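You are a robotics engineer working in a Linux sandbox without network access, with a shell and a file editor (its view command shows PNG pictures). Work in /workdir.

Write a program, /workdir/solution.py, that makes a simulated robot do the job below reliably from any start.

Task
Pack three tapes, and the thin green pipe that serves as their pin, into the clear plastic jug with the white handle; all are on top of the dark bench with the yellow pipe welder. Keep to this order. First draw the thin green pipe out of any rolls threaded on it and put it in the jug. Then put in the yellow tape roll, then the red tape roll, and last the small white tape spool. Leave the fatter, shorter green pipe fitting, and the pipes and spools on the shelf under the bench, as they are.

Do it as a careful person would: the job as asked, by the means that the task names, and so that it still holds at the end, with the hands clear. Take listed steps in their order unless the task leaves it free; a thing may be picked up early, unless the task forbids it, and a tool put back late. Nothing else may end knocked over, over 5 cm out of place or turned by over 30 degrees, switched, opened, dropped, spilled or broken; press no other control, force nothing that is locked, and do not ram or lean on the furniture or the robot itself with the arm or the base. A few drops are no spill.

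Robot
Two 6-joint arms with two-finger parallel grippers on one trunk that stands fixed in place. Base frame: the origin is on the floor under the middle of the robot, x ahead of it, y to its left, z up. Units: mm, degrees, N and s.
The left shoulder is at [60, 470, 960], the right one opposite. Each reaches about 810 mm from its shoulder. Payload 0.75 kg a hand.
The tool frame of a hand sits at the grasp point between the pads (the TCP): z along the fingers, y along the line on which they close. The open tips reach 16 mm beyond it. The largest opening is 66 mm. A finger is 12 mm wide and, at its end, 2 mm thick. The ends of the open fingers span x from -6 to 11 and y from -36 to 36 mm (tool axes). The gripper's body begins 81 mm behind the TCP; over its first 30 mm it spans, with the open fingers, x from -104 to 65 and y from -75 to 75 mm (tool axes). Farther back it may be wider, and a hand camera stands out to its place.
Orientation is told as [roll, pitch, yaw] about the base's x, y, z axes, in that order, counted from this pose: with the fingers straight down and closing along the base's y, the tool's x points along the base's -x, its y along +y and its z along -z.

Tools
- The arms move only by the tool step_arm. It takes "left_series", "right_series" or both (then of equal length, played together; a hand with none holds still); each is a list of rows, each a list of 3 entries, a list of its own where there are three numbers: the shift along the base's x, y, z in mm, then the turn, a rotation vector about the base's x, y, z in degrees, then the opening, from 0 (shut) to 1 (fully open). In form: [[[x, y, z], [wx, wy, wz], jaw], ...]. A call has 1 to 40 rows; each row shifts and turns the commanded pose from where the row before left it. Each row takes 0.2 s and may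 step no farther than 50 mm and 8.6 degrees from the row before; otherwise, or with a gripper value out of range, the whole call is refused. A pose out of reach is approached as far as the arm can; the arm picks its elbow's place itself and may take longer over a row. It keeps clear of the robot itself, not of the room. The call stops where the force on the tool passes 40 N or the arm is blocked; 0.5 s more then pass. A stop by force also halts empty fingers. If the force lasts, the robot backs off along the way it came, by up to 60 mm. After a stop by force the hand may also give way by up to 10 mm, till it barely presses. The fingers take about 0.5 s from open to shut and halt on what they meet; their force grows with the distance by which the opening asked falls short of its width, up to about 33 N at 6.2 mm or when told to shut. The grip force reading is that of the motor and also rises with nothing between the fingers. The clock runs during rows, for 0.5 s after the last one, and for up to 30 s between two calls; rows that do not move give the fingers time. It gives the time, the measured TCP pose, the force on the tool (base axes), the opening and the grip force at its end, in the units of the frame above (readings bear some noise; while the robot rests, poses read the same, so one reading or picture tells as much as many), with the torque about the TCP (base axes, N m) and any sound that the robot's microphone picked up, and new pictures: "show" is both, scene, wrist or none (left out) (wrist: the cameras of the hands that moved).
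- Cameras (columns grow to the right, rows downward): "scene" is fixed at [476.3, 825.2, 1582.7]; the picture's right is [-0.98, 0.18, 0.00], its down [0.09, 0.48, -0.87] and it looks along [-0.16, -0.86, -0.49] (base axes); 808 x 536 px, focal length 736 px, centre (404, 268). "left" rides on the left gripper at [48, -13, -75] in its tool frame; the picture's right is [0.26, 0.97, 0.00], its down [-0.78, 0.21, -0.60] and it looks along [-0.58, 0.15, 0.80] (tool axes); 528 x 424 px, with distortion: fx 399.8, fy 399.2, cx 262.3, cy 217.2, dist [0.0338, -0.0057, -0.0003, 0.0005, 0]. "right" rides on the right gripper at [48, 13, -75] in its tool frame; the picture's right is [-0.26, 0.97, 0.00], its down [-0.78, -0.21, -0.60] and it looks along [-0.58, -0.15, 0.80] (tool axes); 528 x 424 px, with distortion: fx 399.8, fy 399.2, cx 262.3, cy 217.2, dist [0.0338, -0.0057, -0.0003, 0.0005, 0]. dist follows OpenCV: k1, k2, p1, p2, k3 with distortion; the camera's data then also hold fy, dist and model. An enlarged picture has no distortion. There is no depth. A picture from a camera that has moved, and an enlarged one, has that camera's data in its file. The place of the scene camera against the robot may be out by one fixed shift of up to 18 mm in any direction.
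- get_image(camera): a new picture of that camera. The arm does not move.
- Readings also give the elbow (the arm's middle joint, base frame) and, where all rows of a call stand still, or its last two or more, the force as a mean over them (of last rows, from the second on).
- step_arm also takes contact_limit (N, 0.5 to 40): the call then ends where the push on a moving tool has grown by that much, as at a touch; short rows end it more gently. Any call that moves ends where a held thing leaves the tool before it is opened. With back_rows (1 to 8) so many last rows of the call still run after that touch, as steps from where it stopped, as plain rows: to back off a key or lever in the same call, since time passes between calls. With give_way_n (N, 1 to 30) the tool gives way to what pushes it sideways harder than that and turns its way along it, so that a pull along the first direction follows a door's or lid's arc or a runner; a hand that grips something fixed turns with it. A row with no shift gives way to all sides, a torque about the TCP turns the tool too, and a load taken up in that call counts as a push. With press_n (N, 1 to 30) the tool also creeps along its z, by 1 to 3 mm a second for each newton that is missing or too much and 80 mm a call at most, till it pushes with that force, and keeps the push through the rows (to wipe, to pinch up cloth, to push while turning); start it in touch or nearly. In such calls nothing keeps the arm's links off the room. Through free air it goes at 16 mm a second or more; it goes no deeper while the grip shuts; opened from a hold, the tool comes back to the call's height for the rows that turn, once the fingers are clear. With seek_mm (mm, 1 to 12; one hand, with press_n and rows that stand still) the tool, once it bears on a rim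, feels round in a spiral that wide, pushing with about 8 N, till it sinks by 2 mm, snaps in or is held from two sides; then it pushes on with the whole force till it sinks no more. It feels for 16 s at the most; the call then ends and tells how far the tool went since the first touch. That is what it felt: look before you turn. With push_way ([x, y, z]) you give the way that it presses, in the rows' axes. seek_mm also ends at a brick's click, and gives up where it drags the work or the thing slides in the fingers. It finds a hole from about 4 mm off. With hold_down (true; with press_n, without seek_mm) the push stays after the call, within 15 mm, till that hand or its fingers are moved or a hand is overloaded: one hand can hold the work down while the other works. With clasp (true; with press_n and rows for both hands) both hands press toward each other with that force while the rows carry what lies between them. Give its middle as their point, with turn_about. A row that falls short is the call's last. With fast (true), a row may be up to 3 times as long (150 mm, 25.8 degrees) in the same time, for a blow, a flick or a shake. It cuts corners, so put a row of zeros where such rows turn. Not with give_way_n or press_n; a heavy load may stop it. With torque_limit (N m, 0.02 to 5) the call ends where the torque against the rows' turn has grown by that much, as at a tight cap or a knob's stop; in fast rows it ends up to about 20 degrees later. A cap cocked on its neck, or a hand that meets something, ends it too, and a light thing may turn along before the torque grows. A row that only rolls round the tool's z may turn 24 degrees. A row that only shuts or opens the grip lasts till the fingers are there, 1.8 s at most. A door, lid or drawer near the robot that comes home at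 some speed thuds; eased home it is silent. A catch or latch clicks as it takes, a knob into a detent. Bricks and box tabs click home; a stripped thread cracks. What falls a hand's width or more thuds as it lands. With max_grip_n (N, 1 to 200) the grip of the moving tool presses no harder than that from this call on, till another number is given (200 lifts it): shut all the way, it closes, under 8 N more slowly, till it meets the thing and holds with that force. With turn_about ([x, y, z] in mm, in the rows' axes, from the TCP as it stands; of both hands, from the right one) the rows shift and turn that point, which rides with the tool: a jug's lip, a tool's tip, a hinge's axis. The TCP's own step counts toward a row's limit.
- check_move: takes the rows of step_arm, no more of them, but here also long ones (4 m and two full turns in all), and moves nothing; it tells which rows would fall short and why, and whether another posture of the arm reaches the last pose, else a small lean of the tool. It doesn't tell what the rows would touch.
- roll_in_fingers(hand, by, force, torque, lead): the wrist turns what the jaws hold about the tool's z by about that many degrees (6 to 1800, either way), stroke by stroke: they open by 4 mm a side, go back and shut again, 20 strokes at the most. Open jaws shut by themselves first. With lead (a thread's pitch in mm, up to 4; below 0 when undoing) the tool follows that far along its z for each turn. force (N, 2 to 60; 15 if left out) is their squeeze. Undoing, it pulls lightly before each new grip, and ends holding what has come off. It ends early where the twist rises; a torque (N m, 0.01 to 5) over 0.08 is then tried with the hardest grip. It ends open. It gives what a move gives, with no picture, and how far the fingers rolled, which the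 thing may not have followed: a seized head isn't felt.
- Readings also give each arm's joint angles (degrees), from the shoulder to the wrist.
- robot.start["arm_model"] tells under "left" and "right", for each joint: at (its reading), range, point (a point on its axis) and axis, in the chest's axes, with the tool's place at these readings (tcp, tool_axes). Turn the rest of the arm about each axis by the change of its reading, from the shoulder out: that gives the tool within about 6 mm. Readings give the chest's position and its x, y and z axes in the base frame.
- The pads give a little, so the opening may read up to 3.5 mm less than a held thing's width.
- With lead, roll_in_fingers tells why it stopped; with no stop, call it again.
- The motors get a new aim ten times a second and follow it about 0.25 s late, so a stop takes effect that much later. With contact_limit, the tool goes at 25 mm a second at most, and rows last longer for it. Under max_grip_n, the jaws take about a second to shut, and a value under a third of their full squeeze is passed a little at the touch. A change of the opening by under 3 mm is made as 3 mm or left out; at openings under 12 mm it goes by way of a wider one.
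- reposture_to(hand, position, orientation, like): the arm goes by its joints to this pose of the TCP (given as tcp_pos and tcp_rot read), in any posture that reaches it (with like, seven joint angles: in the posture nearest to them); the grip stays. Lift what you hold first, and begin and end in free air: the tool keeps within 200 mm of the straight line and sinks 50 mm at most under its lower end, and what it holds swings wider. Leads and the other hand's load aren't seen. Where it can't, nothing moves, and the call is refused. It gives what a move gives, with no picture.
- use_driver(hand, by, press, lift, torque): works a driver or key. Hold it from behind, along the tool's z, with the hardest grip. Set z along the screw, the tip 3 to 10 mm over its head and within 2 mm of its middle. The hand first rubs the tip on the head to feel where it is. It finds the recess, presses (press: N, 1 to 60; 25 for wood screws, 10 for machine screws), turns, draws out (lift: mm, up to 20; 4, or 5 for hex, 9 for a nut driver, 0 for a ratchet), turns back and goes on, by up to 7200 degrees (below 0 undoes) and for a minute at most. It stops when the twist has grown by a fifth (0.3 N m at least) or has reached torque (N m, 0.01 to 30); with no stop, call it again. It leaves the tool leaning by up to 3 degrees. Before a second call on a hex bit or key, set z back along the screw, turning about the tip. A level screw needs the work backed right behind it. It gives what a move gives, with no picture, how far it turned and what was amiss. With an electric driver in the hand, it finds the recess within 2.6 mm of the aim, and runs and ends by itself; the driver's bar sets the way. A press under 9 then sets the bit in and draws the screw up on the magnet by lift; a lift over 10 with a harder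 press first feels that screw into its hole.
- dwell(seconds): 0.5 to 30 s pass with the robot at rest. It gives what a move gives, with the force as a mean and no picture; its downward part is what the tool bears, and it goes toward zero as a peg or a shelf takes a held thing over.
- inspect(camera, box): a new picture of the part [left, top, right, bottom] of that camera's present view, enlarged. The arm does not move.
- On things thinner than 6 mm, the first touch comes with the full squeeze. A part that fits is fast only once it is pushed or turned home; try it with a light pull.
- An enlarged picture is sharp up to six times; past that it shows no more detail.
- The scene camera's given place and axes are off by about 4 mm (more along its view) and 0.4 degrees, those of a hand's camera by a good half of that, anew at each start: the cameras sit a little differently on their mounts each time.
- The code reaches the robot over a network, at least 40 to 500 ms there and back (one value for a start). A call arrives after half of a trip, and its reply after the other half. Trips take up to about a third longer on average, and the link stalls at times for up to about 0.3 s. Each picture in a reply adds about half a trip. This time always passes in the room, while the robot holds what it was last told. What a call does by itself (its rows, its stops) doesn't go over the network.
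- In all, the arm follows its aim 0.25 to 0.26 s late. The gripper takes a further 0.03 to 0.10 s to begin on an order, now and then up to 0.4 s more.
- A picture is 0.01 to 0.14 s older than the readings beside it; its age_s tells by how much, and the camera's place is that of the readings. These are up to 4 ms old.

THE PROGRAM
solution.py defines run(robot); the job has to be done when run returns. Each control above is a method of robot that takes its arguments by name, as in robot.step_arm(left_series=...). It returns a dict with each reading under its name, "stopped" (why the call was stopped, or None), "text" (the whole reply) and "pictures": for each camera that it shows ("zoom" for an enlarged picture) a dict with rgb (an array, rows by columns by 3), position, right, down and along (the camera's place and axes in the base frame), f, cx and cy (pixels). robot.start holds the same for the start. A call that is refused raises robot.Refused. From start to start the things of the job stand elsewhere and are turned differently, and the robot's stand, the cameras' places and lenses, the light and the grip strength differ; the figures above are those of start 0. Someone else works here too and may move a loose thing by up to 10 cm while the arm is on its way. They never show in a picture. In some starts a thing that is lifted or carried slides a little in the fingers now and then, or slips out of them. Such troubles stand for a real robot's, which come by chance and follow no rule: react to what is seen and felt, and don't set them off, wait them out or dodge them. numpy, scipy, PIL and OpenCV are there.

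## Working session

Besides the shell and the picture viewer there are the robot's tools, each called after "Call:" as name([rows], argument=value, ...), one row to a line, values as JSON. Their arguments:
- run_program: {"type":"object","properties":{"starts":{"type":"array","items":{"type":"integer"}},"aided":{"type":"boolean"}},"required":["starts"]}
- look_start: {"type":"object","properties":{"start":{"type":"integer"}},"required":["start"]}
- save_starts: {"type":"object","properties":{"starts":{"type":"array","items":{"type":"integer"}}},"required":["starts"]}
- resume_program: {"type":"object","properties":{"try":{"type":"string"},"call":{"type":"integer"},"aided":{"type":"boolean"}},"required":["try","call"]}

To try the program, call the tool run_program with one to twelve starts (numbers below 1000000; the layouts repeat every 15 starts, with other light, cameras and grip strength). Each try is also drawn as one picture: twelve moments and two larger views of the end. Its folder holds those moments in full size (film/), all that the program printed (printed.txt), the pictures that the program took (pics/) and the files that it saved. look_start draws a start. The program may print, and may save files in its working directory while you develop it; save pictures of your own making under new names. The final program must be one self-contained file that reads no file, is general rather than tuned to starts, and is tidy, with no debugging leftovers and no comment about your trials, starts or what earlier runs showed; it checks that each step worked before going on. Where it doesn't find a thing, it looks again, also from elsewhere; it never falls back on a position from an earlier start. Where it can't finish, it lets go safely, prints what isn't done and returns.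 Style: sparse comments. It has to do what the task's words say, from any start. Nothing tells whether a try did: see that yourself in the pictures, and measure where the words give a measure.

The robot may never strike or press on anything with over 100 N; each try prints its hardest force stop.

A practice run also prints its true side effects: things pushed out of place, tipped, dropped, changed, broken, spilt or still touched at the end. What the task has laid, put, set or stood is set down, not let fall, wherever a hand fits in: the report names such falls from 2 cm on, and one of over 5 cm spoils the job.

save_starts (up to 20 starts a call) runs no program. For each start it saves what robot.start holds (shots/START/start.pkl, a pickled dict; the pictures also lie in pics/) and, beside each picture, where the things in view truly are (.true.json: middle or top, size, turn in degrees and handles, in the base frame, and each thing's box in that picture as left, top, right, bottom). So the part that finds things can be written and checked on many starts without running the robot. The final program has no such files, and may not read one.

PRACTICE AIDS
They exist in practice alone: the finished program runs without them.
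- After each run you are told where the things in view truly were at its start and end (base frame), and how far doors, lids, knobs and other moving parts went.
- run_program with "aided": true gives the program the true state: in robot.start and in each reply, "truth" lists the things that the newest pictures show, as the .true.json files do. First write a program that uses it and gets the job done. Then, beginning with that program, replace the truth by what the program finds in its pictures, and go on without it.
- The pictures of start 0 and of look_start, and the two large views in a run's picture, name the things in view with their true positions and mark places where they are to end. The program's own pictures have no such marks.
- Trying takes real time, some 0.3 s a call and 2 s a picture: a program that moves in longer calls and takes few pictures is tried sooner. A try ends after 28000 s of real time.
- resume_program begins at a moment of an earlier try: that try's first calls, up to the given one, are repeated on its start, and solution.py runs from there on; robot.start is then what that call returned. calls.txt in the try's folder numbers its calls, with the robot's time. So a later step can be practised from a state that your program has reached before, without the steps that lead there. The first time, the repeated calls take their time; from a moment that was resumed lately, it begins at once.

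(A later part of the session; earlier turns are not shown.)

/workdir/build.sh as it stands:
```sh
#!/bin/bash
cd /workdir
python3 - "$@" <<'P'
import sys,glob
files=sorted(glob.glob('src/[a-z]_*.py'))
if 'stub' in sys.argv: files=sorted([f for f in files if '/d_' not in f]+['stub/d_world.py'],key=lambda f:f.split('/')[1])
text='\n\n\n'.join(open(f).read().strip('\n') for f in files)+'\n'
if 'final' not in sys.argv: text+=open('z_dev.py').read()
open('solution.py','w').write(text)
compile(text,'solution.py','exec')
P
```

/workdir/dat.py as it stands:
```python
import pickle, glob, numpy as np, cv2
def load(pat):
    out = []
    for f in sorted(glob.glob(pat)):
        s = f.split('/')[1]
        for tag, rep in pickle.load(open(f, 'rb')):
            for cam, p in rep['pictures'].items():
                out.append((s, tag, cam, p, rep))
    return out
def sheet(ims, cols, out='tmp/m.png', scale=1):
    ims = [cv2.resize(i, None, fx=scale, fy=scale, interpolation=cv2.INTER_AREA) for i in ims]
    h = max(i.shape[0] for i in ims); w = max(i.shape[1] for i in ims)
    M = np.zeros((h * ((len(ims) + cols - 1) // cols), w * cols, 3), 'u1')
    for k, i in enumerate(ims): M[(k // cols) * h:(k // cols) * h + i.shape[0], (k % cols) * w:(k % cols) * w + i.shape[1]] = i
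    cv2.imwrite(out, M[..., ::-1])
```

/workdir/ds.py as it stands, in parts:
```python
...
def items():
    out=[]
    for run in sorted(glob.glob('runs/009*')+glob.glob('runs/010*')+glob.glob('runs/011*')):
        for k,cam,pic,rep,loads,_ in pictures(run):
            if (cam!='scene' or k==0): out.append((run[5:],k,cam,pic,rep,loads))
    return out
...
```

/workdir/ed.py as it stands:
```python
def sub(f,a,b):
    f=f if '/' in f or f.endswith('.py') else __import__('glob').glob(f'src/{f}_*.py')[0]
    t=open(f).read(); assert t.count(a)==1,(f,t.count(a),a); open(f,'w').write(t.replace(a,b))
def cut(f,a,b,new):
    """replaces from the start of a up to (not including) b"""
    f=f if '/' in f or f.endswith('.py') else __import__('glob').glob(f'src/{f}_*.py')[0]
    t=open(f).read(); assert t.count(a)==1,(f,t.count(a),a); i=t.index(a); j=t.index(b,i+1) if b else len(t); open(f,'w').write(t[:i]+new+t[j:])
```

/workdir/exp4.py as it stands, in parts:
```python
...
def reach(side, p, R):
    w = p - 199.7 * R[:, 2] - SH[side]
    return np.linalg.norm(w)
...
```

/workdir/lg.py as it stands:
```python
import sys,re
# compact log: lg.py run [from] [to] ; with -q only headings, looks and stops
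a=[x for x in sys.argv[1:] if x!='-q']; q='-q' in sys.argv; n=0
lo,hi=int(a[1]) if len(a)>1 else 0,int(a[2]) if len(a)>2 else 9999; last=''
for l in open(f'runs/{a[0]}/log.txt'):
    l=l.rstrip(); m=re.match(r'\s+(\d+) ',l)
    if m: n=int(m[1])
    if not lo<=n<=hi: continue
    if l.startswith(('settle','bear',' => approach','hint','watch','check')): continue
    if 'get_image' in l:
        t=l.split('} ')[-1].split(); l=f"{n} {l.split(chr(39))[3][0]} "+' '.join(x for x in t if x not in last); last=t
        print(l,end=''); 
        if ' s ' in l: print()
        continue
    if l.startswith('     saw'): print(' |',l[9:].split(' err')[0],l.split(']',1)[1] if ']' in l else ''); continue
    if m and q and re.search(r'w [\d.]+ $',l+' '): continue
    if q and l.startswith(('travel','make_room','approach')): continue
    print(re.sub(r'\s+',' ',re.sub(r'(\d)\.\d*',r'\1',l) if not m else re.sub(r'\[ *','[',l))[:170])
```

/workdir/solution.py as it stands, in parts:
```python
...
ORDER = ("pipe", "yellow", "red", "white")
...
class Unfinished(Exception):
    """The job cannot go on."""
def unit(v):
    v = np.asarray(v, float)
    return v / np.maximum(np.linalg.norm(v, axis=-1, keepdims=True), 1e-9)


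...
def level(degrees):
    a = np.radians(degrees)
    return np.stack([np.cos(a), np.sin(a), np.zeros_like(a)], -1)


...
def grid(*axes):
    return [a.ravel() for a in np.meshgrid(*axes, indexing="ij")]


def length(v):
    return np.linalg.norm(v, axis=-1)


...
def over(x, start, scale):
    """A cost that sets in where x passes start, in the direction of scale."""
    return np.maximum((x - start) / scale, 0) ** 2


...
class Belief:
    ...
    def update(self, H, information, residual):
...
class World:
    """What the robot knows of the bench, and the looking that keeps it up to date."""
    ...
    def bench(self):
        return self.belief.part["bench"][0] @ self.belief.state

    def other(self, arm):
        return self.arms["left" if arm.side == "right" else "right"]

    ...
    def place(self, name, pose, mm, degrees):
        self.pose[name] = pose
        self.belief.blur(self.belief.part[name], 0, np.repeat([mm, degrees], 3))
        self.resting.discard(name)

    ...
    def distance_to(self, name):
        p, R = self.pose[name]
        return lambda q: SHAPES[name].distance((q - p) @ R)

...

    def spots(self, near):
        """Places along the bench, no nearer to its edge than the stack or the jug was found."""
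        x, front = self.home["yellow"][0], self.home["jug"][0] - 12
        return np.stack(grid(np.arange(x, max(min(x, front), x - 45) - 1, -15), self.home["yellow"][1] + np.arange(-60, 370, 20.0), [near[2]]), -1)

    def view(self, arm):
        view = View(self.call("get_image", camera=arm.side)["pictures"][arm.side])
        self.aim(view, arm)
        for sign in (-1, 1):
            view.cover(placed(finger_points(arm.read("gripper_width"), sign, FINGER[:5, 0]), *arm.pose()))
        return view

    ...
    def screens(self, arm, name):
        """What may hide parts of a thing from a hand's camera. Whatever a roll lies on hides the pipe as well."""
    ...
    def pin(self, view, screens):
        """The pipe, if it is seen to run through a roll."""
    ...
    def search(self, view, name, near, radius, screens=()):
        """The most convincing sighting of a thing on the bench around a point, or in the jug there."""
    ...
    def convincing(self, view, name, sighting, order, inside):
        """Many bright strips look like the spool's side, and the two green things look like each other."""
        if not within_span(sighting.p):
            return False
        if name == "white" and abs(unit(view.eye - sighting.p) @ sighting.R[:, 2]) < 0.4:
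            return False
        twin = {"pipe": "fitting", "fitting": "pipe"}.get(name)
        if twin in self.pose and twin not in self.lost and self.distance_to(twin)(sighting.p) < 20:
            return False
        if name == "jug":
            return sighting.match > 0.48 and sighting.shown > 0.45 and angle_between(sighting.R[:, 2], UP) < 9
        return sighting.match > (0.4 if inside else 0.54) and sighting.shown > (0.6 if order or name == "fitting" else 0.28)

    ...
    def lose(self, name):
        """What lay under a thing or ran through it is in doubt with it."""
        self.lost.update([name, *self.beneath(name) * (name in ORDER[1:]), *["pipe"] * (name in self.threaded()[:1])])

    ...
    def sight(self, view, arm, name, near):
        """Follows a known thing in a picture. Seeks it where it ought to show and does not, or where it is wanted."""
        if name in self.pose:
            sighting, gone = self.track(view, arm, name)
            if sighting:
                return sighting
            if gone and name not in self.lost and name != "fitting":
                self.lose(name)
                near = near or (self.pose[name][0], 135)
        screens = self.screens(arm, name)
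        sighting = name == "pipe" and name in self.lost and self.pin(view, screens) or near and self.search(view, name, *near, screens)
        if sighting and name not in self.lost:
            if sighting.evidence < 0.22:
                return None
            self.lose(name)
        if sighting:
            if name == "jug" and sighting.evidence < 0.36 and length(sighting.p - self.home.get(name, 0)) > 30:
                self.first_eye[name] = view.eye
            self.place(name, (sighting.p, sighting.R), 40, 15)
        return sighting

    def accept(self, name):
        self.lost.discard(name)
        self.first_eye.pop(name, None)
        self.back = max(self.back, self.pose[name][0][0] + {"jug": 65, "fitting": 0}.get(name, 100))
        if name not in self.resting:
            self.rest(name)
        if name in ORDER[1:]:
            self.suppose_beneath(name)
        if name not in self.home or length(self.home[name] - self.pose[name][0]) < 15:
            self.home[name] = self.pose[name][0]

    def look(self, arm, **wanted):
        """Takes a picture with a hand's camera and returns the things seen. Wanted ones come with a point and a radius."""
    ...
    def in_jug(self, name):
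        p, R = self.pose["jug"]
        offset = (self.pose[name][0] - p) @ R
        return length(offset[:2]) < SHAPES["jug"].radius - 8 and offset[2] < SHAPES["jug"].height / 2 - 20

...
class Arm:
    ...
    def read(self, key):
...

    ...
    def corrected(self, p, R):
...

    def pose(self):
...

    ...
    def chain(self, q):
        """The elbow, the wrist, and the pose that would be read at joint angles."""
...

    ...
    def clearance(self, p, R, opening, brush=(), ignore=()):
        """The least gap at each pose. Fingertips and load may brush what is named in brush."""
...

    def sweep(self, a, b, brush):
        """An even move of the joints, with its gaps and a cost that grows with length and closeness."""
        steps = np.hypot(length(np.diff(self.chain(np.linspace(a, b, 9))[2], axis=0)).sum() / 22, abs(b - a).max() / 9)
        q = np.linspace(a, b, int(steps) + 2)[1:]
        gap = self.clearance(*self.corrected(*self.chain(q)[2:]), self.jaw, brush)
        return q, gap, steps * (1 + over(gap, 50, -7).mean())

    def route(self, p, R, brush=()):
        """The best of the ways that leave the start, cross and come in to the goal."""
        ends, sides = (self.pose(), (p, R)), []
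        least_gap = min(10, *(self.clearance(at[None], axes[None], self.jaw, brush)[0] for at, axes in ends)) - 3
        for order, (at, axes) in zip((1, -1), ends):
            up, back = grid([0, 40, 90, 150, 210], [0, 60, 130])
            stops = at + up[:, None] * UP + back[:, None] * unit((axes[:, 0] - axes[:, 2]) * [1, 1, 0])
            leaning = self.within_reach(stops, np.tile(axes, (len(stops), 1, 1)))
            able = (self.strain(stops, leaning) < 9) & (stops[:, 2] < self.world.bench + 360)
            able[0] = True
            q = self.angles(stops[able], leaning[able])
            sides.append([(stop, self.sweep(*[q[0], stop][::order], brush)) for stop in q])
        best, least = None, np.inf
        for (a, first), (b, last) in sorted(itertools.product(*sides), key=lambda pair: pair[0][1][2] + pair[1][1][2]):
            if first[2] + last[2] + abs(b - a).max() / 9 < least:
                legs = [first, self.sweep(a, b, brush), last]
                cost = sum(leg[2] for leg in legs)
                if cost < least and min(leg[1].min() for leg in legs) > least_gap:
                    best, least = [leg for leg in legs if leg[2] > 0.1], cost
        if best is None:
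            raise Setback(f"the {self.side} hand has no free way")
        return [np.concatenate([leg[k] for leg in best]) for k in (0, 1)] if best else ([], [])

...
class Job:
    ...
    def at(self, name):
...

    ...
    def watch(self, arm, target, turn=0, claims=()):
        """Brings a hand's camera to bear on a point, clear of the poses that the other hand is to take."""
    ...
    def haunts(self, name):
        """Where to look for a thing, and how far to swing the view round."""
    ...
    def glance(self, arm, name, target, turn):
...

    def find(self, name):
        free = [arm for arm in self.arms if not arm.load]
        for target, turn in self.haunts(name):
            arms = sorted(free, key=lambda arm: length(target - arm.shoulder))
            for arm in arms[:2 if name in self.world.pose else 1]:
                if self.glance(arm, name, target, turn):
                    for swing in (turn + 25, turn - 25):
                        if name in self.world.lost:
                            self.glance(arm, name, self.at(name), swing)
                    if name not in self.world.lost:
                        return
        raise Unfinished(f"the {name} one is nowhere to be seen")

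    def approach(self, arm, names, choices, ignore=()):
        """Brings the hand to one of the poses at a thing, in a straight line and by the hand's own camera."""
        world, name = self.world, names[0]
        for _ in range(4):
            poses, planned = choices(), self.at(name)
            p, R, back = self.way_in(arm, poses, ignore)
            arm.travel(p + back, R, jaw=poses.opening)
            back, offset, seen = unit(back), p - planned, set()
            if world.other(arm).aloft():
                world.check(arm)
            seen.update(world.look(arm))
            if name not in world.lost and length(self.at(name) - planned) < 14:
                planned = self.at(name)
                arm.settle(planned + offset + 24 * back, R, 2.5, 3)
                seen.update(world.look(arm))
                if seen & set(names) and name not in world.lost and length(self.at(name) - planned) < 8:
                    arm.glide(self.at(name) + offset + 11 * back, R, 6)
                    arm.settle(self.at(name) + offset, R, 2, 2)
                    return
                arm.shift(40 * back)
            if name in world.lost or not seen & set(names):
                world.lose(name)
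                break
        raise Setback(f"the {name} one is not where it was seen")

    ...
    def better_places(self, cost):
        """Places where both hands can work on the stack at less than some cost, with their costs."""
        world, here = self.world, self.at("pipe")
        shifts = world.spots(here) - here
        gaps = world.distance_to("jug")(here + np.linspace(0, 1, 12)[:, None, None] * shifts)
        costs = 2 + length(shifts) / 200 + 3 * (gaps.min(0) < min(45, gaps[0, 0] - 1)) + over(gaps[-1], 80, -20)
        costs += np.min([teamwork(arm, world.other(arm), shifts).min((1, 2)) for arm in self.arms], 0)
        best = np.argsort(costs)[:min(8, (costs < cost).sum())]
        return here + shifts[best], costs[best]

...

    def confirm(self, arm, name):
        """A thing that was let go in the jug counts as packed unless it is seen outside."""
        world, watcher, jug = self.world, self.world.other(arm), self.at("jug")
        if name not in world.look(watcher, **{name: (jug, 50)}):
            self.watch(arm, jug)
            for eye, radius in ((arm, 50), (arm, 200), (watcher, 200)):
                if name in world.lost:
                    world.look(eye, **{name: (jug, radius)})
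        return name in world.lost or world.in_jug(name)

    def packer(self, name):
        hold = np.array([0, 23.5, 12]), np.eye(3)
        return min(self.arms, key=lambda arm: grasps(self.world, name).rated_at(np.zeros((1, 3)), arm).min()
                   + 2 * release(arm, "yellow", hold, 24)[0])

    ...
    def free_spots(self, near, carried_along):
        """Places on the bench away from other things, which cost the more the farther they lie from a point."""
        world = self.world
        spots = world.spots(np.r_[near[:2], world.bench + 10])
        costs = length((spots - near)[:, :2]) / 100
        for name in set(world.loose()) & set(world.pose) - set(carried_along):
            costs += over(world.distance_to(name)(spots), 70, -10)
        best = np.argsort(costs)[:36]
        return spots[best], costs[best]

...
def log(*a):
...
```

```bash
cd /workdir && python lg.py 018_start86 54 125 -q | cut -c1-170 | head -90; python lg.py 018_start86 195 230 -q | cut -c1-200
```

```text
FAULT pipe row 0 of 13
SETBACK in travel the right hand lost what it held
SETBACK in put_in_jug the right hand lost what it held
recover True
find jug
59 l P-597,-182,10/90 J405,96,935/0 T391,-188,904/0 T391,-188,885/0 W389,-188,868/0 | j393,121,938/0 lost fp b863 
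find yellow
62 r  | y388,-184,907/0 r388,-184,889/0 w387,-184,871/0* lost fp b862 
find pipe
64 r  | j393,121,937/0 y387,-182,907/0 lost fp b862 
67 l  | j393,121,938/0 y387,-183,907/0 lost fp b863 
68 s 
 => hint None
71 r  | y387,-182,907/0 r386,-183,889/0 w386,-183,871/0 lost fp b863 
74 l  | j394,121,939/0 y387,-183,908/0 r387,-183,889/0 w385,-183,871/0 f433,-344,938/3* lost p b863 
76 r  | j393,120,939/0 lost p b863 
79 l  | j394,120,939/0 lost p b863 
81 r  | j394,120,939/0 y387,-183,908/0 r387,-184,889/0 w385,-184,871/0 lost p b863 
84 l  | j395,120,939/0 y387,-183,908/0 r387,-184,889/0 w385,-184,872/0 f434,-347,936/1* lost p b863 
87 l  | j395,120,939/0 y387,-184,908/0 f434,-347,936/1* lost p b863 
88 r  | j395,120,939/0 y387,-183,908/0 r387,-184,889/0 w386,-184,872/0 lost p b863 
91 l  | j395,120,938/0 lost p b863 
93 r  | j395,120,938/0 lost p b863 
95 r  | j395,120,938/0 y387,-184,907/0 r387,-184,888/0 w386,-184,871/0 f433,-345,936/2* lost p b863 
98 l  | j395,119,938/0 y387,-184,907/0 r387,-184,888/0 w386,-184,871/0 f433,-345,936/2* lost p b863 
100 r  | y386,-184,907/0 r386,-185,889/0 w385,-185,871/0 f431,-345,937/2* p478,-328,912/49* lost  b863 
packer pipe
 => packer left
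recover True
find jug
103 l  | j394,119,938/0 lost  b863 
find yellow
105 r  | y386,-184,907/0 r386,-184,888/0 w385,-184,871/0 lost  b863 
find pipe
107 r  | y386,-185,907/0 p461,-331,923/47* f431,-346,936/2* lost  b862 
packer pipe
 => packer left
recover True
find jug
108 l  | j394,119,938/0 lost  b862 
find yellow
110 r  | y386,-185,907/0 r386,-185,888/0 w384,-185,871/0 lost  b862 
find pipe
113 r  | y386,-185,907/0 p437,-340,945/47* f431,-346,936/2* lost  b862 
packer pipe
 => packer right
pick right pipe <lambda>
116 l  | j394,118,938/0 lost  b862 
117 r  | f432,-346,936/2* lost  b862 
119 r  | f432,-346,936/2* lost  b862 
SETBACK in approach the pipe one is not where it was seen
SETBACK in pick the pipe one is not where it was seen
recover True
find jug
121 l  | j394,118,937/0 lost p b862 
find yellow
123 r  | y386,-185,906/0 r386,-185,888/0 w384,-185,870/0 lost p b862 
find pipe
125 r  | y386,-185,906/0 w384,-185,870/0 f431,-347,935/2* p434,-342,947/47* lost  b862 
packer pipe
 => packer right
pick right pipe <lambda>
195 r J405,96,935/0 T391,-188,904/0 T391,-188,885/0 W389,-188,868/0 | y385,-187,905/0 r385,-187,887/0 w384,-187,870/0 lost p b861 
198 l  | j394,116,937/0 y385,-187,905/0 r385,-187,887/0 w384,-188,870/0 f430,-348,935/2* lost p b861 
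201 r  | f430,-348,935/1* p448,-346,921/53* lost  b861 
packer pipe
 => packer right
pick right pipe <lambda>
205 l  | j394,116,937/0 lost  b861 
210 l  | j394,116,937/0 lost  b861 
211 r  | f431,-348,935/1* lost  b861 
 213 r 308.3 3 [-1.9 -2.2 -20.7] -> [483.6 -309.1 944.3] [-30.7 33. 44. ] F [8. 7. 2.] w 38.5 stopped in row 3 (right hand): the force on the tool passed its limit at 40 
SETBACK in settle stopped in row 3 (right hand): the force on the tool passed its limit at 40 N (the readings are from after the stop); the commanded pose is now the meas
SETBACK in approach stopped in row 3 (right hand): the force on the tool passed its limit at 40 N (the readings are from after the stop); the commanded pose is now the me
SETBACK in pick stopped in row 3 (right hand): the force on the tool passed its limit at 40 N (the readings are from after the stop); the commanded pose is now the measur
recover True
withdraw right
find jug
217 l  | j394,116,937/0 y385,-187,905/0 f431,-348,934/1* lost p b861 
find yellow
220 r  | y385,-187,905/0 r386,-187,886/0 w384,-187,869/0 lost p b861 
find pipe
222 r  | f431,-348,934/1* lost p b861 
SETBACK in watch the left hand finds no pose that is free and within reach
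223 l  | j394,116,937/0 y385,-187,905/0 f431,-348,934/1* p469,-446,890/88* lost  b861 
packer pipe
 => packer right
pick right pipe <lambda>
225 l  | j394,116,937/0 y385,-187,905/0 p469,-446,891/88* f431,-348,934/1* lost  b861 
 227 r 331.2 2 [16.6 -10. -32.9] -> [479.8 -508.4 972.5] [17.5 29.1 -67.3] F [5. 0. 4.] w 38.5 stopped in row 2 (right hand): the force on the tool passed its limit at 43
SETBACK in travel stopped in row 2 (right hand): the force on the tool passed its limit at 43 N (the readings are from after the stop); the commanded pose is now the meas
SETBACK in approach stopped in row 2 (right hand): the force on the tool passed its limit at 43 N (the readings are from after the stop); the commanded pose is now the me
SETBACK in pick stopped in row 2 (right hand): the force on the tool passed its limit at 43 N (the readings are from after the stop); the commanded pose is now the measur
recover True
withdraw right
find jug
```

```bash
cd /workdir && python rv.py 018_start86 100 125 201 223 2>&1 | grep -v -E "jug|yellow|red|white" | cut -c1-160 | head -40
```

```text
100 right {'pipe': (array([ 372.8, -244.5,  922.6]), 230)}
   fitting [ 412.6 -350.8  954.5] tilt 4 match 0.72 shown 0.68
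   pipe [420.5 -24.4 917.8] tilt 20 match 0.00 shown 0.21
   pipe [420.5 -24.4 917.8] tilt 20 match 0.00 shown 0.21
   pipe [ 386.7 -184.9  917.7] tilt 0 match 0.00 shown 0.60
   pipe [ 386.8 -184.8  897.7] tilt 0 match 0.00 shown 0.46
   pipe [ 386.9 -185.1  917.1] tilt 0 match 0.00 shown 0.60
   pipe [ 387.  -185.1  861.1] tilt 0 match 0.00 shown 0.20
   pipe [ 385.2 -185.1  918.9] tilt 0 match 0.00 shown 0.61
   pipe [ 385.2 -185.2  824.9] tilt 0 match 0.00 shown 0.22
   pipe [ 464.9 -331.7  929.3] tilt 0 match 0.15 shown 0.67
   pipe [ 425.2 -339.1  917.7] tilt 2 match 0.13 shown 0.81
   pipe [ 390.8 -346.2  934.4] tilt 1 match 0.23 shown 0.93
   pipe [ 284.8 -260.1  806.9] tilt 87 match 0.25 shown 0.69
   pipe [ 527.5 -362.7  875.6] tilt 81 match 0.28 shown 0.29
   pipe [ 290.2 -246.1  791.5] tilt 85 match 0.27 shown 0.74
   pipe [ 478.7 -328.4  912.9] tilt 50 match 0.73 shown 0.61
   pipe [ 491.3 -345.7  902.8] tilt 52 match 0.48 shown 0.50
   pipe [ 421.3 -360.3  925.7] tilt 46 match 0.54 shown 0.44
125 right {'pipe': (array([ 437.1, -340.4,  945.6]), 230)}
   fitting [ 430.4 -347.   938. ] tilt 2 match 0.67 shown 1.00
   pipe [ 445.8 -344.3  935.3] tilt 47 match 0.51 shown 0.78
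201 right {'pipe': (array([ 470.9, -326.3,  895.6]), 230)}
   fitting [ 432.2 -350.8  936. ] tilt 3 match 0.76 shown 1.00
   pipe [ 462.7 -332.1  900.8] tilt 58 match 0.54 shown 0.78
seen ['fitting', 'pipe'] lost set()
223 left {'pipe': (array([ 448.7, -346.4,  921.9]), 230)}
   fitting [ 429.7 -339.6  937.3] tilt 4 match 0.85 shown 0.50
   pipe [ 467.8 -334.8  906.4] tilt 51 match 0.04 shown 0.81
   pipe [ 442.3 -345.7  916.2] tilt 54 match 0.02 shown 0.48
   pipe [ 384.3 -188.2  822.8] tilt 0 match 0.00 shown 0.21
   pipe [ 457.2 -403.7  915.8] tilt 1 match 0.23 shown 0.57
   pipe [ 448.8 -375.8  915.7] tilt 1 match 0.10 shown 0.45
   pipe [ 468.1 -444.4  919.3] tilt 0 match 0.20 shown 0.72
   pipe [ 469.2 -446.3  890.3] tilt 88 match 0.58 shown 0.76
   pipe [ 480.7 -487.9  873.6] tilt 90 match 0.49 shown 0.83
   pipe [ 464.6 -430.1  896.7] tilt 88 match 0.56 shown 0.70
   pipe [ 457.2 -403.   904.4] tilt 52 match 0.61 shown 0.63
   pipe [ 453.  -388.2  910.2] tilt 52 match 0.62 shown 0.65
   pipe [ 470.8 -493.5  893.5] tilt 69 match 0.74 shown 0.40
```

View /workdir/tmp/m.png

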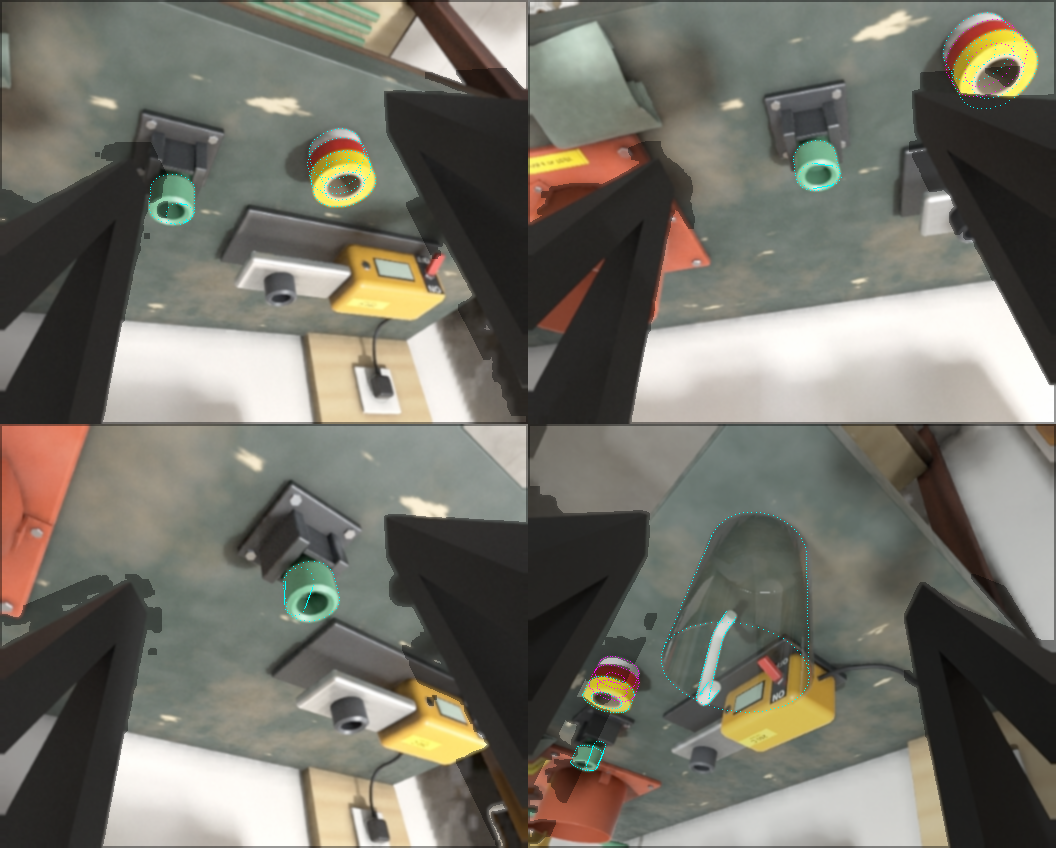

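```bash
cd /workdir && cp -r src old/src_018 && cat > tmp/e4.py <<'EOF'
import sys; sys.path.insert(0,'/workdir')
from ed import *
sub('d','''        if name == "white" and abs(unit(view.eye - sighting.p) @ sighting.R[:, 2]) < 0.4:
            return False
        twin = {"pipe": "fitting", "fitting": "pipe"}.get(name)
        if twin in self.pose and twin not in self.lost and self.distance_to(twin)(sighting.p) < 20:
            return False
''','''        end_on = abs(unit(view.eye - sighting.p) @ sighting.R[:, 2])
        if name == "white" and end_on < 0.4 or name == "pipe" and end_on > 0.88:
            return False
        twin = {"pipe": "fitting", "fitting": "pipe"}.get(name)
        ray = view.eye + np.linspace(0.6, 1.4, 41)[:, None] * (sighting.p - view.eye)
        if twin in self.pose and twin not in self.lost and self.distance_to(twin)(ray).min() < 10:
            return False
''')
cut('d','''        screens = self.screens(arm, name)
        sighting = name == "pipe" and name in self.lost''','    def accept(','''        screens = self.screens(arm, name)
        pinned = name == "pipe" and name in self.lost and self.pin(view, screens)
        sighting = pinned or near and self.search(view, name, *near, screens)
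        if not sighting or name not in self.lost and sighting.evidence < 0.22:
            return None
        if name not in self.lost:
            self.lose(name)
        if name == "jug":
            doubtful = sighting.evidence < 0.36 and length(sighting.p - self.home.get(name, 0)) > 30
        else:
            doubtful = name in self.home and not pinned
        self.first_eye[name] = view.eye if doubtful else np.zeros(3)
        self.place(name, (sighting.p, sighting.R), 40, 15)
        return sighting

''')
sub('d','''        """Follows a known thing in a picture. Seeks it where it ought to show and does not, or where it is wanted."""''',
'''        """Follows a known thing in a picture. Seeks it where it ought to show and does not, or where it is wanted.
        A doubtful find counts only once it has been followed from another viewpoint."""''')
cut('g','    def find(self, name):','    def approach(','''    def spot(self, name, haunts):
        """Whether a thing is found for sure at one of some places."""
        free = [arm for arm in self.arms if not arm.load]
        for target, turn in haunts:
            arms = sorted(free, key=lambda arm: length(target - arm.shoulder))
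            for arm in arms[:2 if name in self.world.pose else 1]:
                if self.glance(arm, name, target, turn):
                    for swing in (turn + 30, turn - 30):
                        if name in self.world.lost:
                            self.glance(arm, name, self.at(name), swing)
                    if name not in self.world.lost:
                        return True
        return False

    def find(self, name):
        if not self.spot(name, self.haunts(name)):
            raise Unfinished(f"the {name} one is nowhere to be seen")

''')
cut('g','    def confirm(','    def packer(','''    def confirm(self, arm, name):
        """A thing that was let go in the jug counts as packed unless it is seen outside, and again on a closer look."""
        world, watcher, jug = self.world, self.world.other(arm), self.at("jug")
        for eye, radius in ((watcher, 50), (arm, 50), (arm, 200), (watcher, 200)):
            if eye is arm:
                with contextlib.suppress(Setback):
                    self.watch(arm, jug)
            if name in world.look(eye, **{name: (jug, radius)}):
                return world.in_jug(name) or not self.spot(name, [(self.at(name), 0)]) or world.in_jug(name)
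        return True

''')
cut('e','    def sweep(','    def route(','''    def sweep(self, a, b, brush):
        """An even move of the joints, with its gaps and a cost that grows with length, closeness and carrying off the bench."""
        steps = np.hypot(length(np.diff(self.chain(np.linspace(a, b, 9))[2], axis=0)).sum() / 22, abs(b - a).max() / 9)
        q = np.linspace(a, b, int(steps) + 2)[1:]
        p, R = self.corrected(*self.chain(q)[2:])
        gap = self.clearance(p, R, self.jaw, brush)
        overhang = over(p[:, 0], self.world.front() - 20, -25) if self.load else 0
        return q, gap, steps * (1 + (over(gap, 50, -7) + overhang).mean())

''')
cut('d','    def spots(self, near):','    def view(','''    def front(self):
        """How near to the robot the bench is known to reach."""
        return min(self.home["yellow"][0], self.home["jug"][0] - 12)

    def spots(self, height):
        """Places along the bench, no nearer to its edge than the stack or the jug was found."""
        x, y = self.home["yellow"][:2]
        return np.stack(grid(np.arange(x, max(self.front(), x - 45) - 1, -15), y + np.arange(-60, 370, 20.0), [height]), -1)

''')
sub('g','shifts = world.spots(here) - here','shifts = world.spots(here[2]) - here')
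sub('g','spots = world.spots(np.r_[near[:2], world.bench + 10])','spots = world.spots(world.bench + 10)')
EOF
python tmp/e4.py && ./build.sh && cat > z_fault2.py <<'EOF'


# development only: drops the carried stack, and shifts beliefs as if things had been moved
import zlib as _zl
_F = {}
def _init(world):
    if not _F:
        s = world.robot.start
        rng = np.random.default_rng(_zl.crc32(s["pictures"]["scene"]["rgb"].tobytes()))
        _F.update(rng=rng, todo={"pipe", rng.choice(["yellow", "red", "white"])}, stack=True, blind=0, on=False)
_call2 = World.call
def _faulty(self, tool, **o):
    _init(self)
    for s, a in self.arms.items():
        if tool == "step_arm" and s + "_series" in o and len(a.load) > 1 and _F["stack"] and _F["on"]:
            rows = [list(r) for r in o[s + "_series"]]
            if len(rows) > 1:
                _F["stack"] = False
                k = int(_F["rng"].uniform(0, 1) * (len(rows) - 2) * 0.7)
                for r in rows[k:k + 2]: r[2] = min(1.0, (float(a.read("gripper_width")) + 16) / 66)
                o = {s + "_series": rows + [[[0, 0, 0], [0, 0, 0], 0]] * 3}
                log("FAULT stack row", k, "of", len(rows))
    return _call2(self, tool, **o)
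World.call = _faulty
_set = Job.set_down
def _set2(self, *a):
    _F["on"] = True
    try: return _set(self, *a)
    finally: _F["on"] = False
Job.set_down = _set2
_app = Job.approach
def _app2(self, arm, names, choices, ignore=()):
    w = self.world
    key = "pipe" if "pipe" in names else names[0]
    if key in _F["todo"] and not ignore and _F["stack"] and (key != "pipe" or len(names) > 1):
        _F["todo"].discard(key)
        for _ in range(50):
            d = level(_F["rng"].uniform(0, 360)) * _F["rng"].uniform(25, 90)
            q = w.pose[key][0] + d
            if w.distance_to("jug")(q) > 90 and w.front() - 30 < q[0] < w.back - 70 and q[1] > w.home["yellow"][1] - 50: break
        for n in ORDER:
            if n not in w.packed and n in w.pose: w.pose[n] = (w.pose[n][0] + d, w.pose[n][1])
        _F["blind"] = int(_F["rng"].integers(0, 3))
        log("FAULT moved", key, d, "blind", _F["blind"])
    return _app(self, arm, names, choices, ignore)
Job.approach = _app2
_check = World.check
def _check2(self, arm):
    if _F["blind"]:
        _F["blind"] -= 1
        return
    return _check(self, arm)
World.check = _check2
EOF
cat z_fault2.py >> solution.py; Q=1 python rv.py 018_start86 100 201 223 2>&1 | grep seen
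```

```text
seen ['yellow', 'red', 'white', 'fitting'] lost {'pipe'}
seen ['fitting', 'pipe'] lost set()
seen ['jug', 'yellow', 'fitting'] lost {'pipe'}
```

Call:
run_program(starts=[90,91,93,94,95,97,103,104], aided=true)

```text
start 90: the program ran to its end; ended at 277 s after 187 calls; force stops 0; side effects: none; picture: runs/019_start90/film.png
truly, at the start (base frame, mm): short water pipe middle [438.0, -190.0, 915.0], turned -90.0 degrees; plastic jug middle [447.0, 54.0, 935.0], turned -93.0 degrees; insulating tape middle [440.0, -190.0, 904.0], turned 90.0 degrees; insulating tape middle [440.0, -190.0, 885.0], turned 90.0 degrees; thread tape middle [438.0, -190.0, 868.0], turned 90.0 degrees; pipe socket fitting middle [488.0, -350.0, 908.0], turned -90.0 degrees; plumbing rag middle [412.0, -549.0, 869.0], its own corners [[411.0, -498.0, 861.0], [408.0, -504.0, 862.0], [387.0, -514.0, 861.0], [375.0, -507.0, 861.0]], 28% lying open
truly, at the end (base frame, mm): short water pipe middle [451.0, 103.0, 920.0], turned -156.0 degrees; plastic jug middle [447.0, 53.0, 935.0], turned -92.0 degrees; insulating tape middle [476.0, 82.0, 895.0], turned 107.0 degrees; insulating tape middle [440.0, 57.0, 894.0], turned -150.0 degrees; thread tape middle [448.0, 67.0, 933.0], turned 105.0 degrees; pipe welder switch middle [550.0, 25.0, 903.0], turned to -0.0 degrees (shut 0.0, open 50.0); pipe welder middle [608.0, -100.0, 906.0], turned -90.0 degrees; pipe socket fitting middle [488.0, -350.0, 908.0], turned -90.0 degrees
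truly, parts that move: pipe welder switch turns from 0 (shut) to 50 (open) degrees: -0 at the start, -0 to -0 on the way, -0 at the end

start 91: the program ran to its end; ended at 263 s after 197 calls; force stops 0; side effects: none; picture: runs/019_start91/film.png
truly, at the start (base frame, mm): short water pipe middle [389.0, -140.0, 915.0], turned -90.0 degrees; plastic jug middle [382.0, 140.0, 935.0], turned 48.0 degrees; insulating tape middle [390.0, -140.0, 904.0], turned 90.0 degrees; insulating tape middle [390.0, -140.0, 885.0], turned 90.0 degrees; thread tape middle [388.0, -140.0, 868.0], turned 90.0 degrees; pipe socket fitting middle [438.0, -300.0, 908.0], turned -90.0 degrees; plumbing rag middle [362.0, -498.0, 869.0], its own corners [[361.0, -448.0, 861.0], [358.0, -454.0, 862.0], [337.0, -464.0, 861.0], [326.0, -457.0, 861.0]], 28% lying open
truly, at the end (base frame, mm): short water pipe middle [365.0, 124.0, 904.0], turned -93.0 degrees; plastic jug middle [382.0, 140.0, 935.0], turned 48.0 degrees; insulating tape middle [389.0, 141.0, 934.0], turned 111.0 degrees; insulating tape middle [353.0, 99.0, 895.0], turned 150.0 degrees; thread tape middle [373.0, 122.0, 941.0], turned 126.0 degrees; pipe welder switch middle [500.0, 75.0, 903.0], turned to -0.0 degrees (shut 0.0, open 50.0); pipe welder middle [558.0, -50.0, 906.0], turned -90.0 degrees; pipe socket fitting middle [438.0, -300.0, 908.0], turned -90.0 degrees
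truly, parts that move: pipe welder switch turns from 0 (shut) to 50 (open) degrees: -0 at the start, -0 to -0 on the way, -0 at the end; tile wedges drawer slides from 0 (shut) to 179 (open) mm: 0 at the start, 0 to 0 on the way, 0 at the end; hose seals drawer slides from 0 (shut) to 179 (open) mm: 0 at the start, 0 to 0 on the way, 0 at the end

start 93: the program ran to its end; ended at 247 s after 187 calls; force stops 0; side effects: none; picture: runs/019_start93/film.png
truly, at the start (base frame, mm): short water pipe middle [438.0, -140.0, 915.0], turned -90.0 degrees; plastic jug middle [407.0, 80.0, 935.0], turned 82.0 degrees; insulating tape middle [440.0, -140.0, 904.0], turned 90.0 degrees; insulating tape middle [440.0, -140.0, 885.0], turned 90.0 degrees; thread tape middle [438.0, -140.0, 868.0], turned 90.0 degrees; pipe socket fitting middle [488.0, -300.0, 908.0], turned -90.0 degrees
truly, at the end (base frame, mm): short water pipe middle [435.0, 39.0, 919.0], turned -139.0 degrees; plastic jug middle [406.0, 82.0, 935.0], turned 82.0 degrees; insulating tape middle [407.0, 72.0, 873.0], turned 99.0 degrees; insulating tape middle [387.0, 70.0, 892.0], turned -15.0 degrees; thread tape middle [387.0, 70.0, 924.0], turned 72.0 degrees; pipe socket fitting middle [488.0, -300.0, 908.0], turned -90.0 degrees; pipe welder switch middle [550.0, 75.0, 903.0], turned to -0.0 degrees (shut 0.0, open 50.0); pipe welder middle [608.0, -50.0, 906.0], turned -90.0 degrees
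truly, parts that move: pipe welder switch turns from 0 (shut) to 50 (open) degrees: -0 at the start, -0 to -0 on the way, -0 at the end; hose seals drawer slides from 0 (shut) to 179 (open) mm: 0 at the start, 0 to 0 on the way, 0 at the end; test pump lever turns from 0 (shut) to 26 (open) degrees: -0 at the start, -0 to -0 on the way, -0 at the end; cold stop cock turns from 0 (shut) to 90 (open) degrees: -0 at the start, -0 to -0 on the way, -0 at the end

start 94: the program ran to its end; ended at 377 s after 243 calls; force stops 0; side effects: none; picture: runs/019_start94/film.png
truly, at the start (base frame, mm): short water pipe middle [438.0, -190.0, 915.0], turned -90.0 degrees; plastic jug middle [437.0, -55.0, 935.0], turned 94.0 degrees; insulating tape middle [440.0, -190.0, 904.0], turned 90.0 degrees; insulating tape middle [440.0, -190.0, 885.0], turned 90.0 degrees; thread tape middle [438.0, -190.0, 868.0], turned 90.0 degrees; pipe socket fitting middle [488.0, -350.0, 908.0], turned -90.0 degrees
truly, at the end (base frame, mm): short water pipe middle [431.0, -82.0, 912.0], turned -43.0 degrees; plastic jug middle [438.0, -55.0, 935.0], turned 95.0 degrees; insulating tape middle [456.0, -74.0, 873.0], turned 97.0 degrees; insulating tape middle [457.0, -74.0, 910.0], turned 86.0 degrees; thread tape middle [465.0, -69.0, 926.0], turned 93.0 degrees; pipe socket fitting middle [488.0, -350.0, 908.0], turned -90.0 degrees; pipe welder switch middle [550.0, 25.0, 903.0], turned to -0.0 degrees (shut 0.0, open 50.0); pipe welder middle [608.0, -100.0, 906.0], turned -90.0 degrees; plumbing rag middle [412.0, -549.0, 869.0], its own corners [[411.0, -498.0, 861.0], [408.0, -504.0, 862.0], [387.0, -514.0, 861.0], [375.0, -507.0, 861.0]],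 28% lying open
truly, parts that move: pipe welder switch turns from 0 (shut) to 50 (open) degrees: -0 at the start, -0 to -0 on the way, -0 at the end

start 95: the program ran to its end; ended at 350 s after 230 calls; force stops 0; side effects: none; picture: runs/019_start95/film.png
truly, at the start (base frame, mm): short water pipe middle [488.0, -140.0, 915.0], turned -90.0 degrees; plastic jug middle [461.0, 33.0, 935.0], turned 8.0 degrees; insulating tape middle [490.0, -140.0, 904.0], turned 90.0 degrees; insulating tape middle [490.0, -140.0, 885.0], turned 90.0 degrees; thread tape middle [488.0, -140.0, 868.0], turned 90.0 degrees; pipe socket fitting middle [538.0, -300.0, 908.0], turned -90.0 degrees
truly, at the end (base frame, mm): short water pipe middle [503.0, -1.0, 904.0], turned -137.0 degrees; plastic jug middle [524.0, 1.0, 935.0], turned 8.0 degrees; insulating tape middle [483.0, -18.0, 895.0], turned 129.0 degrees; insulating tape middle [526.0, 11.0, 895.0], turned 118.0 degrees; thread tape middle [526.0, -8.0, 930.0], turned 103.0 degrees; pipe welder switch middle [600.0, 75.0, 903.0], turned to -0.0 degrees (shut 0.0, open 50.0); pipe socket fitting middle [538.0, -300.0, 908.0], turned -90.0 degrees; pipe welder middle [658.0, -50.0, 906.0], turned -90.0 degrees
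truly, parts that move: pipe welder switch turns from 0 (shut) to 50 (open) degrees: -0 at the start, -0 to -0 on the way, -0 at the end

start 97: the program ran to its end; ended at 264 s after 192 calls; force stops 0; side effects: none; picture: runs/019_start97/film.png
truly, at the start (base frame, mm): short water pipe middle [488.0, -140.0, 915.0], turned -90.0 degrees; plastic jug middle [483.0, 160.0, 935.0], turned 66.0 degrees; insulating tape middle [490.0, -140.0, 904.0], turned 90.0 degrees; insulating tape middle [490.0, -140.0, 885.0], turned 90.0 degrees; thread tape middle [488.0, -140.0, 868.0], turned 90.0 degrees; pipe socket fitting middle [538.0, -300.0, 908.0], turned -90.0 degrees
truly, at the end (base frame, mm): short water pipe middle [469.0, 106.0, 919.0], turned -177.0 degrees; plastic jug middle [484.0, 162.0, 935.0], turned 66.0 degrees; insulating tape middle [470.0, 160.0, 873.0], turned -176.0 degrees; insulating tape middle [494.0, 137.0, 889.0], turned 111.0 degrees; thread tape middle [470.0, 162.0, 906.0], turned 69.0 degrees; pipe welder switch middle [600.0, 75.0, 903.0], turned to -0.0 degrees (shut 0.0, open 50.0); pipe socket fitting middle [538.0, -300.0, 908.0], turned -90.0 degrees; pipe welder middle [658.0, -50.0, 906.0], turned -90.0 degrees
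truly, parts that move: pipe welder switch turns from 0 (shut) to 50 (open) degrees: -0 at the start, -0 to -0 on the way, -0 at the end; test pump lever turns from 0 (shut) to 26 (open) degrees: -0 at the start, -0 to -0 on the way, -0 at the end; hose seals drawer slides from 0 (shut) to 179 (open) mm: 0 at the start, 0 to 0 on the way, 0 at the end

start 103: the program ran to its end; ended at 281 s after 213 calls; force stops 0; side effects: none; picture: runs/019_start103/film.png
truly, at the start (base frame, mm): short water pipe middle [488.0, -140.0, 915.0], turned -90.0 degrees; plastic jug middle [479.0, -31.0, 935.0], turned 5.0 degrees; insulating tape middle [490.0, -140.0, 904.0], turned 90.0 degrees; insulating tape middle [490.0, -140.0, 885.0], turned 90.0 degrees; thread tape middle [488.0, -140.0, 868.0], turned 90.0 degrees; pipe socket fitting middle [538.0, -300.0, 908.0], turned -90.0 degrees
truly, at the end (base frame, mm): short water pipe middle [459.0, -33.0, 903.0], turned 3.0 degrees; plastic jug middle [478.0, -31.0, 935.0], turned 6.0 degrees; insulating tape middle [440.0, -42.0, 912.0], turned 120.0 degrees; insulating tape middle [467.0, -52.0, 937.0], turned 139.0 degrees; thread tape middle [476.0, -51.0, 954.0], turned 99.0 degrees; pipe socket fitting middle [538.0, -300.0, 908.0], turned -90.0 degrees; pipe welder switch middle [600.0, 75.0, 903.0], turned to -0.0 degrees (shut 0.0, open 50.0); pipe welder middle [658.0, -50.0, 906.0], turned -90.0 degrees; plumbing rag middle [462.0, -499.0, 869.0], its own corners [[461.0, -448.0, 861.0], [458.0, -454.0, 862.0], [437.0, -464.0, 861.0], [425.0, -457.0, 861.0]], 28% lying open
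truly, parts that move: pipe welder switch turns from 0 (shut) to 50 (open) degrees: -0 at the start, -0 to -0 on the way, -0 at the end; test pump lever turns from 0 (shut) to 26 (open) degrees: -0 at the start, -0 to -0 on the way, -0 at the end; hose seals drawer slides from 0 (shut) to 179 (open) mm: 0 at the start, 0 to 0 on the way, 0 at the end

start 104: the program ran to its end; ended at 284 s after 202 calls; force stops 0; side effects: none; picture: runs/019_start104/film.png
truly, at the start (base frame, mm): short water pipe middle [489.0, -140.0, 915.0], turned -90.0 degrees; plastic jug middle [467.0, 50.0, 935.0], turned 81.0 degrees; insulating tape middle [490.0, -140.0, 904.0], turned 90.0 degrees; insulating tape middle [490.0, -140.0, 885.0], turned 90.0 degrees; thread tape middle [488.0, -140.0, 868.0], turned 90.0 degrees; pipe socket fitting middle [538.0, -300.0, 908.0], turned -90.0 degrees
truly, at the end (base frame, mm): short water pipe middle [500.0, 25.0, 919.0], turned -92.0 degrees; plastic jug middle [467.0, 50.0, 935.0], turned 81.0 degrees; insulating tape middle [465.0, 34.0, 894.0], turned 84.0 degrees; insulating tape middle [442.0, 8.0, 894.0], turned 134.0 degrees; thread tape middle [467.0, 60.0, 925.0], turned 73.0 degrees; pipe socket fitting middle [538.0, -300.0, 908.0], turned -90.0 degrees; pipe welder switch middle [600.0, 75.0, 903.0], turned to -0.0 degrees (shut 0.0, open 50.0); pipe welder middle [658.0, -50.0, 906.0], turned -90.0 degrees
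truly, parts that move: pipe welder switch turns from 0 (shut) to 50 (open) degrees: -0 at the start, -0 to -0 on the way, -0 at the end; hose seals drawer slides from 0 (shut) to 179 (open) mm: 0 at the start, 0 to 0 on the way, 0 at the end
```

```bash
cd /workdir && python sm.py 019
```

```text
start103 find yellow@0 find jug@3 move_stack@7 
    [22] travel the right hand has no free way 
  !![25] FAULT stack row 0 of 2 
    [26] travel the right hand lost what it held find jug@26 find yellow@30 find pipe@32 move_stack@33 pull9 p+ L y+ L r+ L w+ cpu 48 calls 213
start104 find yellow@0 find jug@3 move_stack@7 
  !![21] FAULT stack row 0 of 3 
    [22] travel the right hand lost what it held find jug@24 find yellow@25 find pipe@27 move_stack@29 pull5 p+ R y+ R r+ R w+ cpu 49 calls 202
start90 find yellow@0 find jug@3 
  !![9] FAULT moved pipe [ 27.1 -32.4   0. ] blind 0 
    [9] approach the left hand finds no pose that is free and within reach find jug@9 find yellow@11 find pipe@15 pull7 p+ R y+ R r+ R 
  !![146] FAULT moved white [-22.7 -26.6   0. ] blind 2 
    [151] approach the white one is not where it was seen find jug@153 find white@154 R w+ cpu 37 calls 187
start91 find yellow@0 find jug@3 
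  !![7] FAULT moved pipe [-43.2 -45.    0. ] blind 2 
    [16] approach the yellow one is not where it was seen find jug@18 find yellow@22 find pipe@26 pull5 p+ R y+ R r+ R 
  !![153] FAULT moved white [-18.5 -20.1   0. ] blind 1 
    [158] approach the white one is not where it was seen find jug@160 find white@161 R w+ cpu 43 calls 197
start93 find yellow@0 find jug@3 
  !![9] FAULT moved pipe [-7.  43.7  0. ] blind 1 
    [13] check the yellow one has been moved find jug@15 find yellow@19 find pipe@21 pull0 p+ R 
  !![87] FAULT moved yellow [-15.1  30.4   0. ] blind 1 
    [90] check the yellow one has been moved find jug@92 find yellow@94 R y+ R r+ R w+ cpu 34 calls 187
start94 find yellow@0 find jug@3 move_stack@9 
    [25] travel the right hand has no free way 
  !![28] FAULT stack row 0 of 3 
    [29] travel the right hand lost what it held find jug@29 find yellow@33 find pipe@36 move_stack@37 pull8 p+ L y+ L r+ L w+ cpu 53 calls 243
start95 find yellow@0 find jug@3 move_stack@7 
  !![22] FAULT stack row 1 of 4 
    [23] travel the right hand lost what it held find jug@25 find yellow@26 find pipe@29 move_stack@31 
    [58] check the jug one has been moved find jug@60 find yellow@66 find pipe@69 pull6 p+ R y+ R r+ R w+ cpu 58 calls 230
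start97 find yellow@0 find jug@3 
  !![9] FAULT moved pipe [-63.4   0.9   0. ] blind 1 
    [18] approach the yellow one is not where it was seen find jug@20 find yellow@23 find pipe@27 find jug@29 pull0 p+ R 
  !![88] FAULT moved yellow [-39.7   6.1   0. ] blind 2 
    [93] approach the yellow one is not where it was seen find jug@95 find yellow@96 R y+ R r+ R w+ cpu 42 calls 192
```

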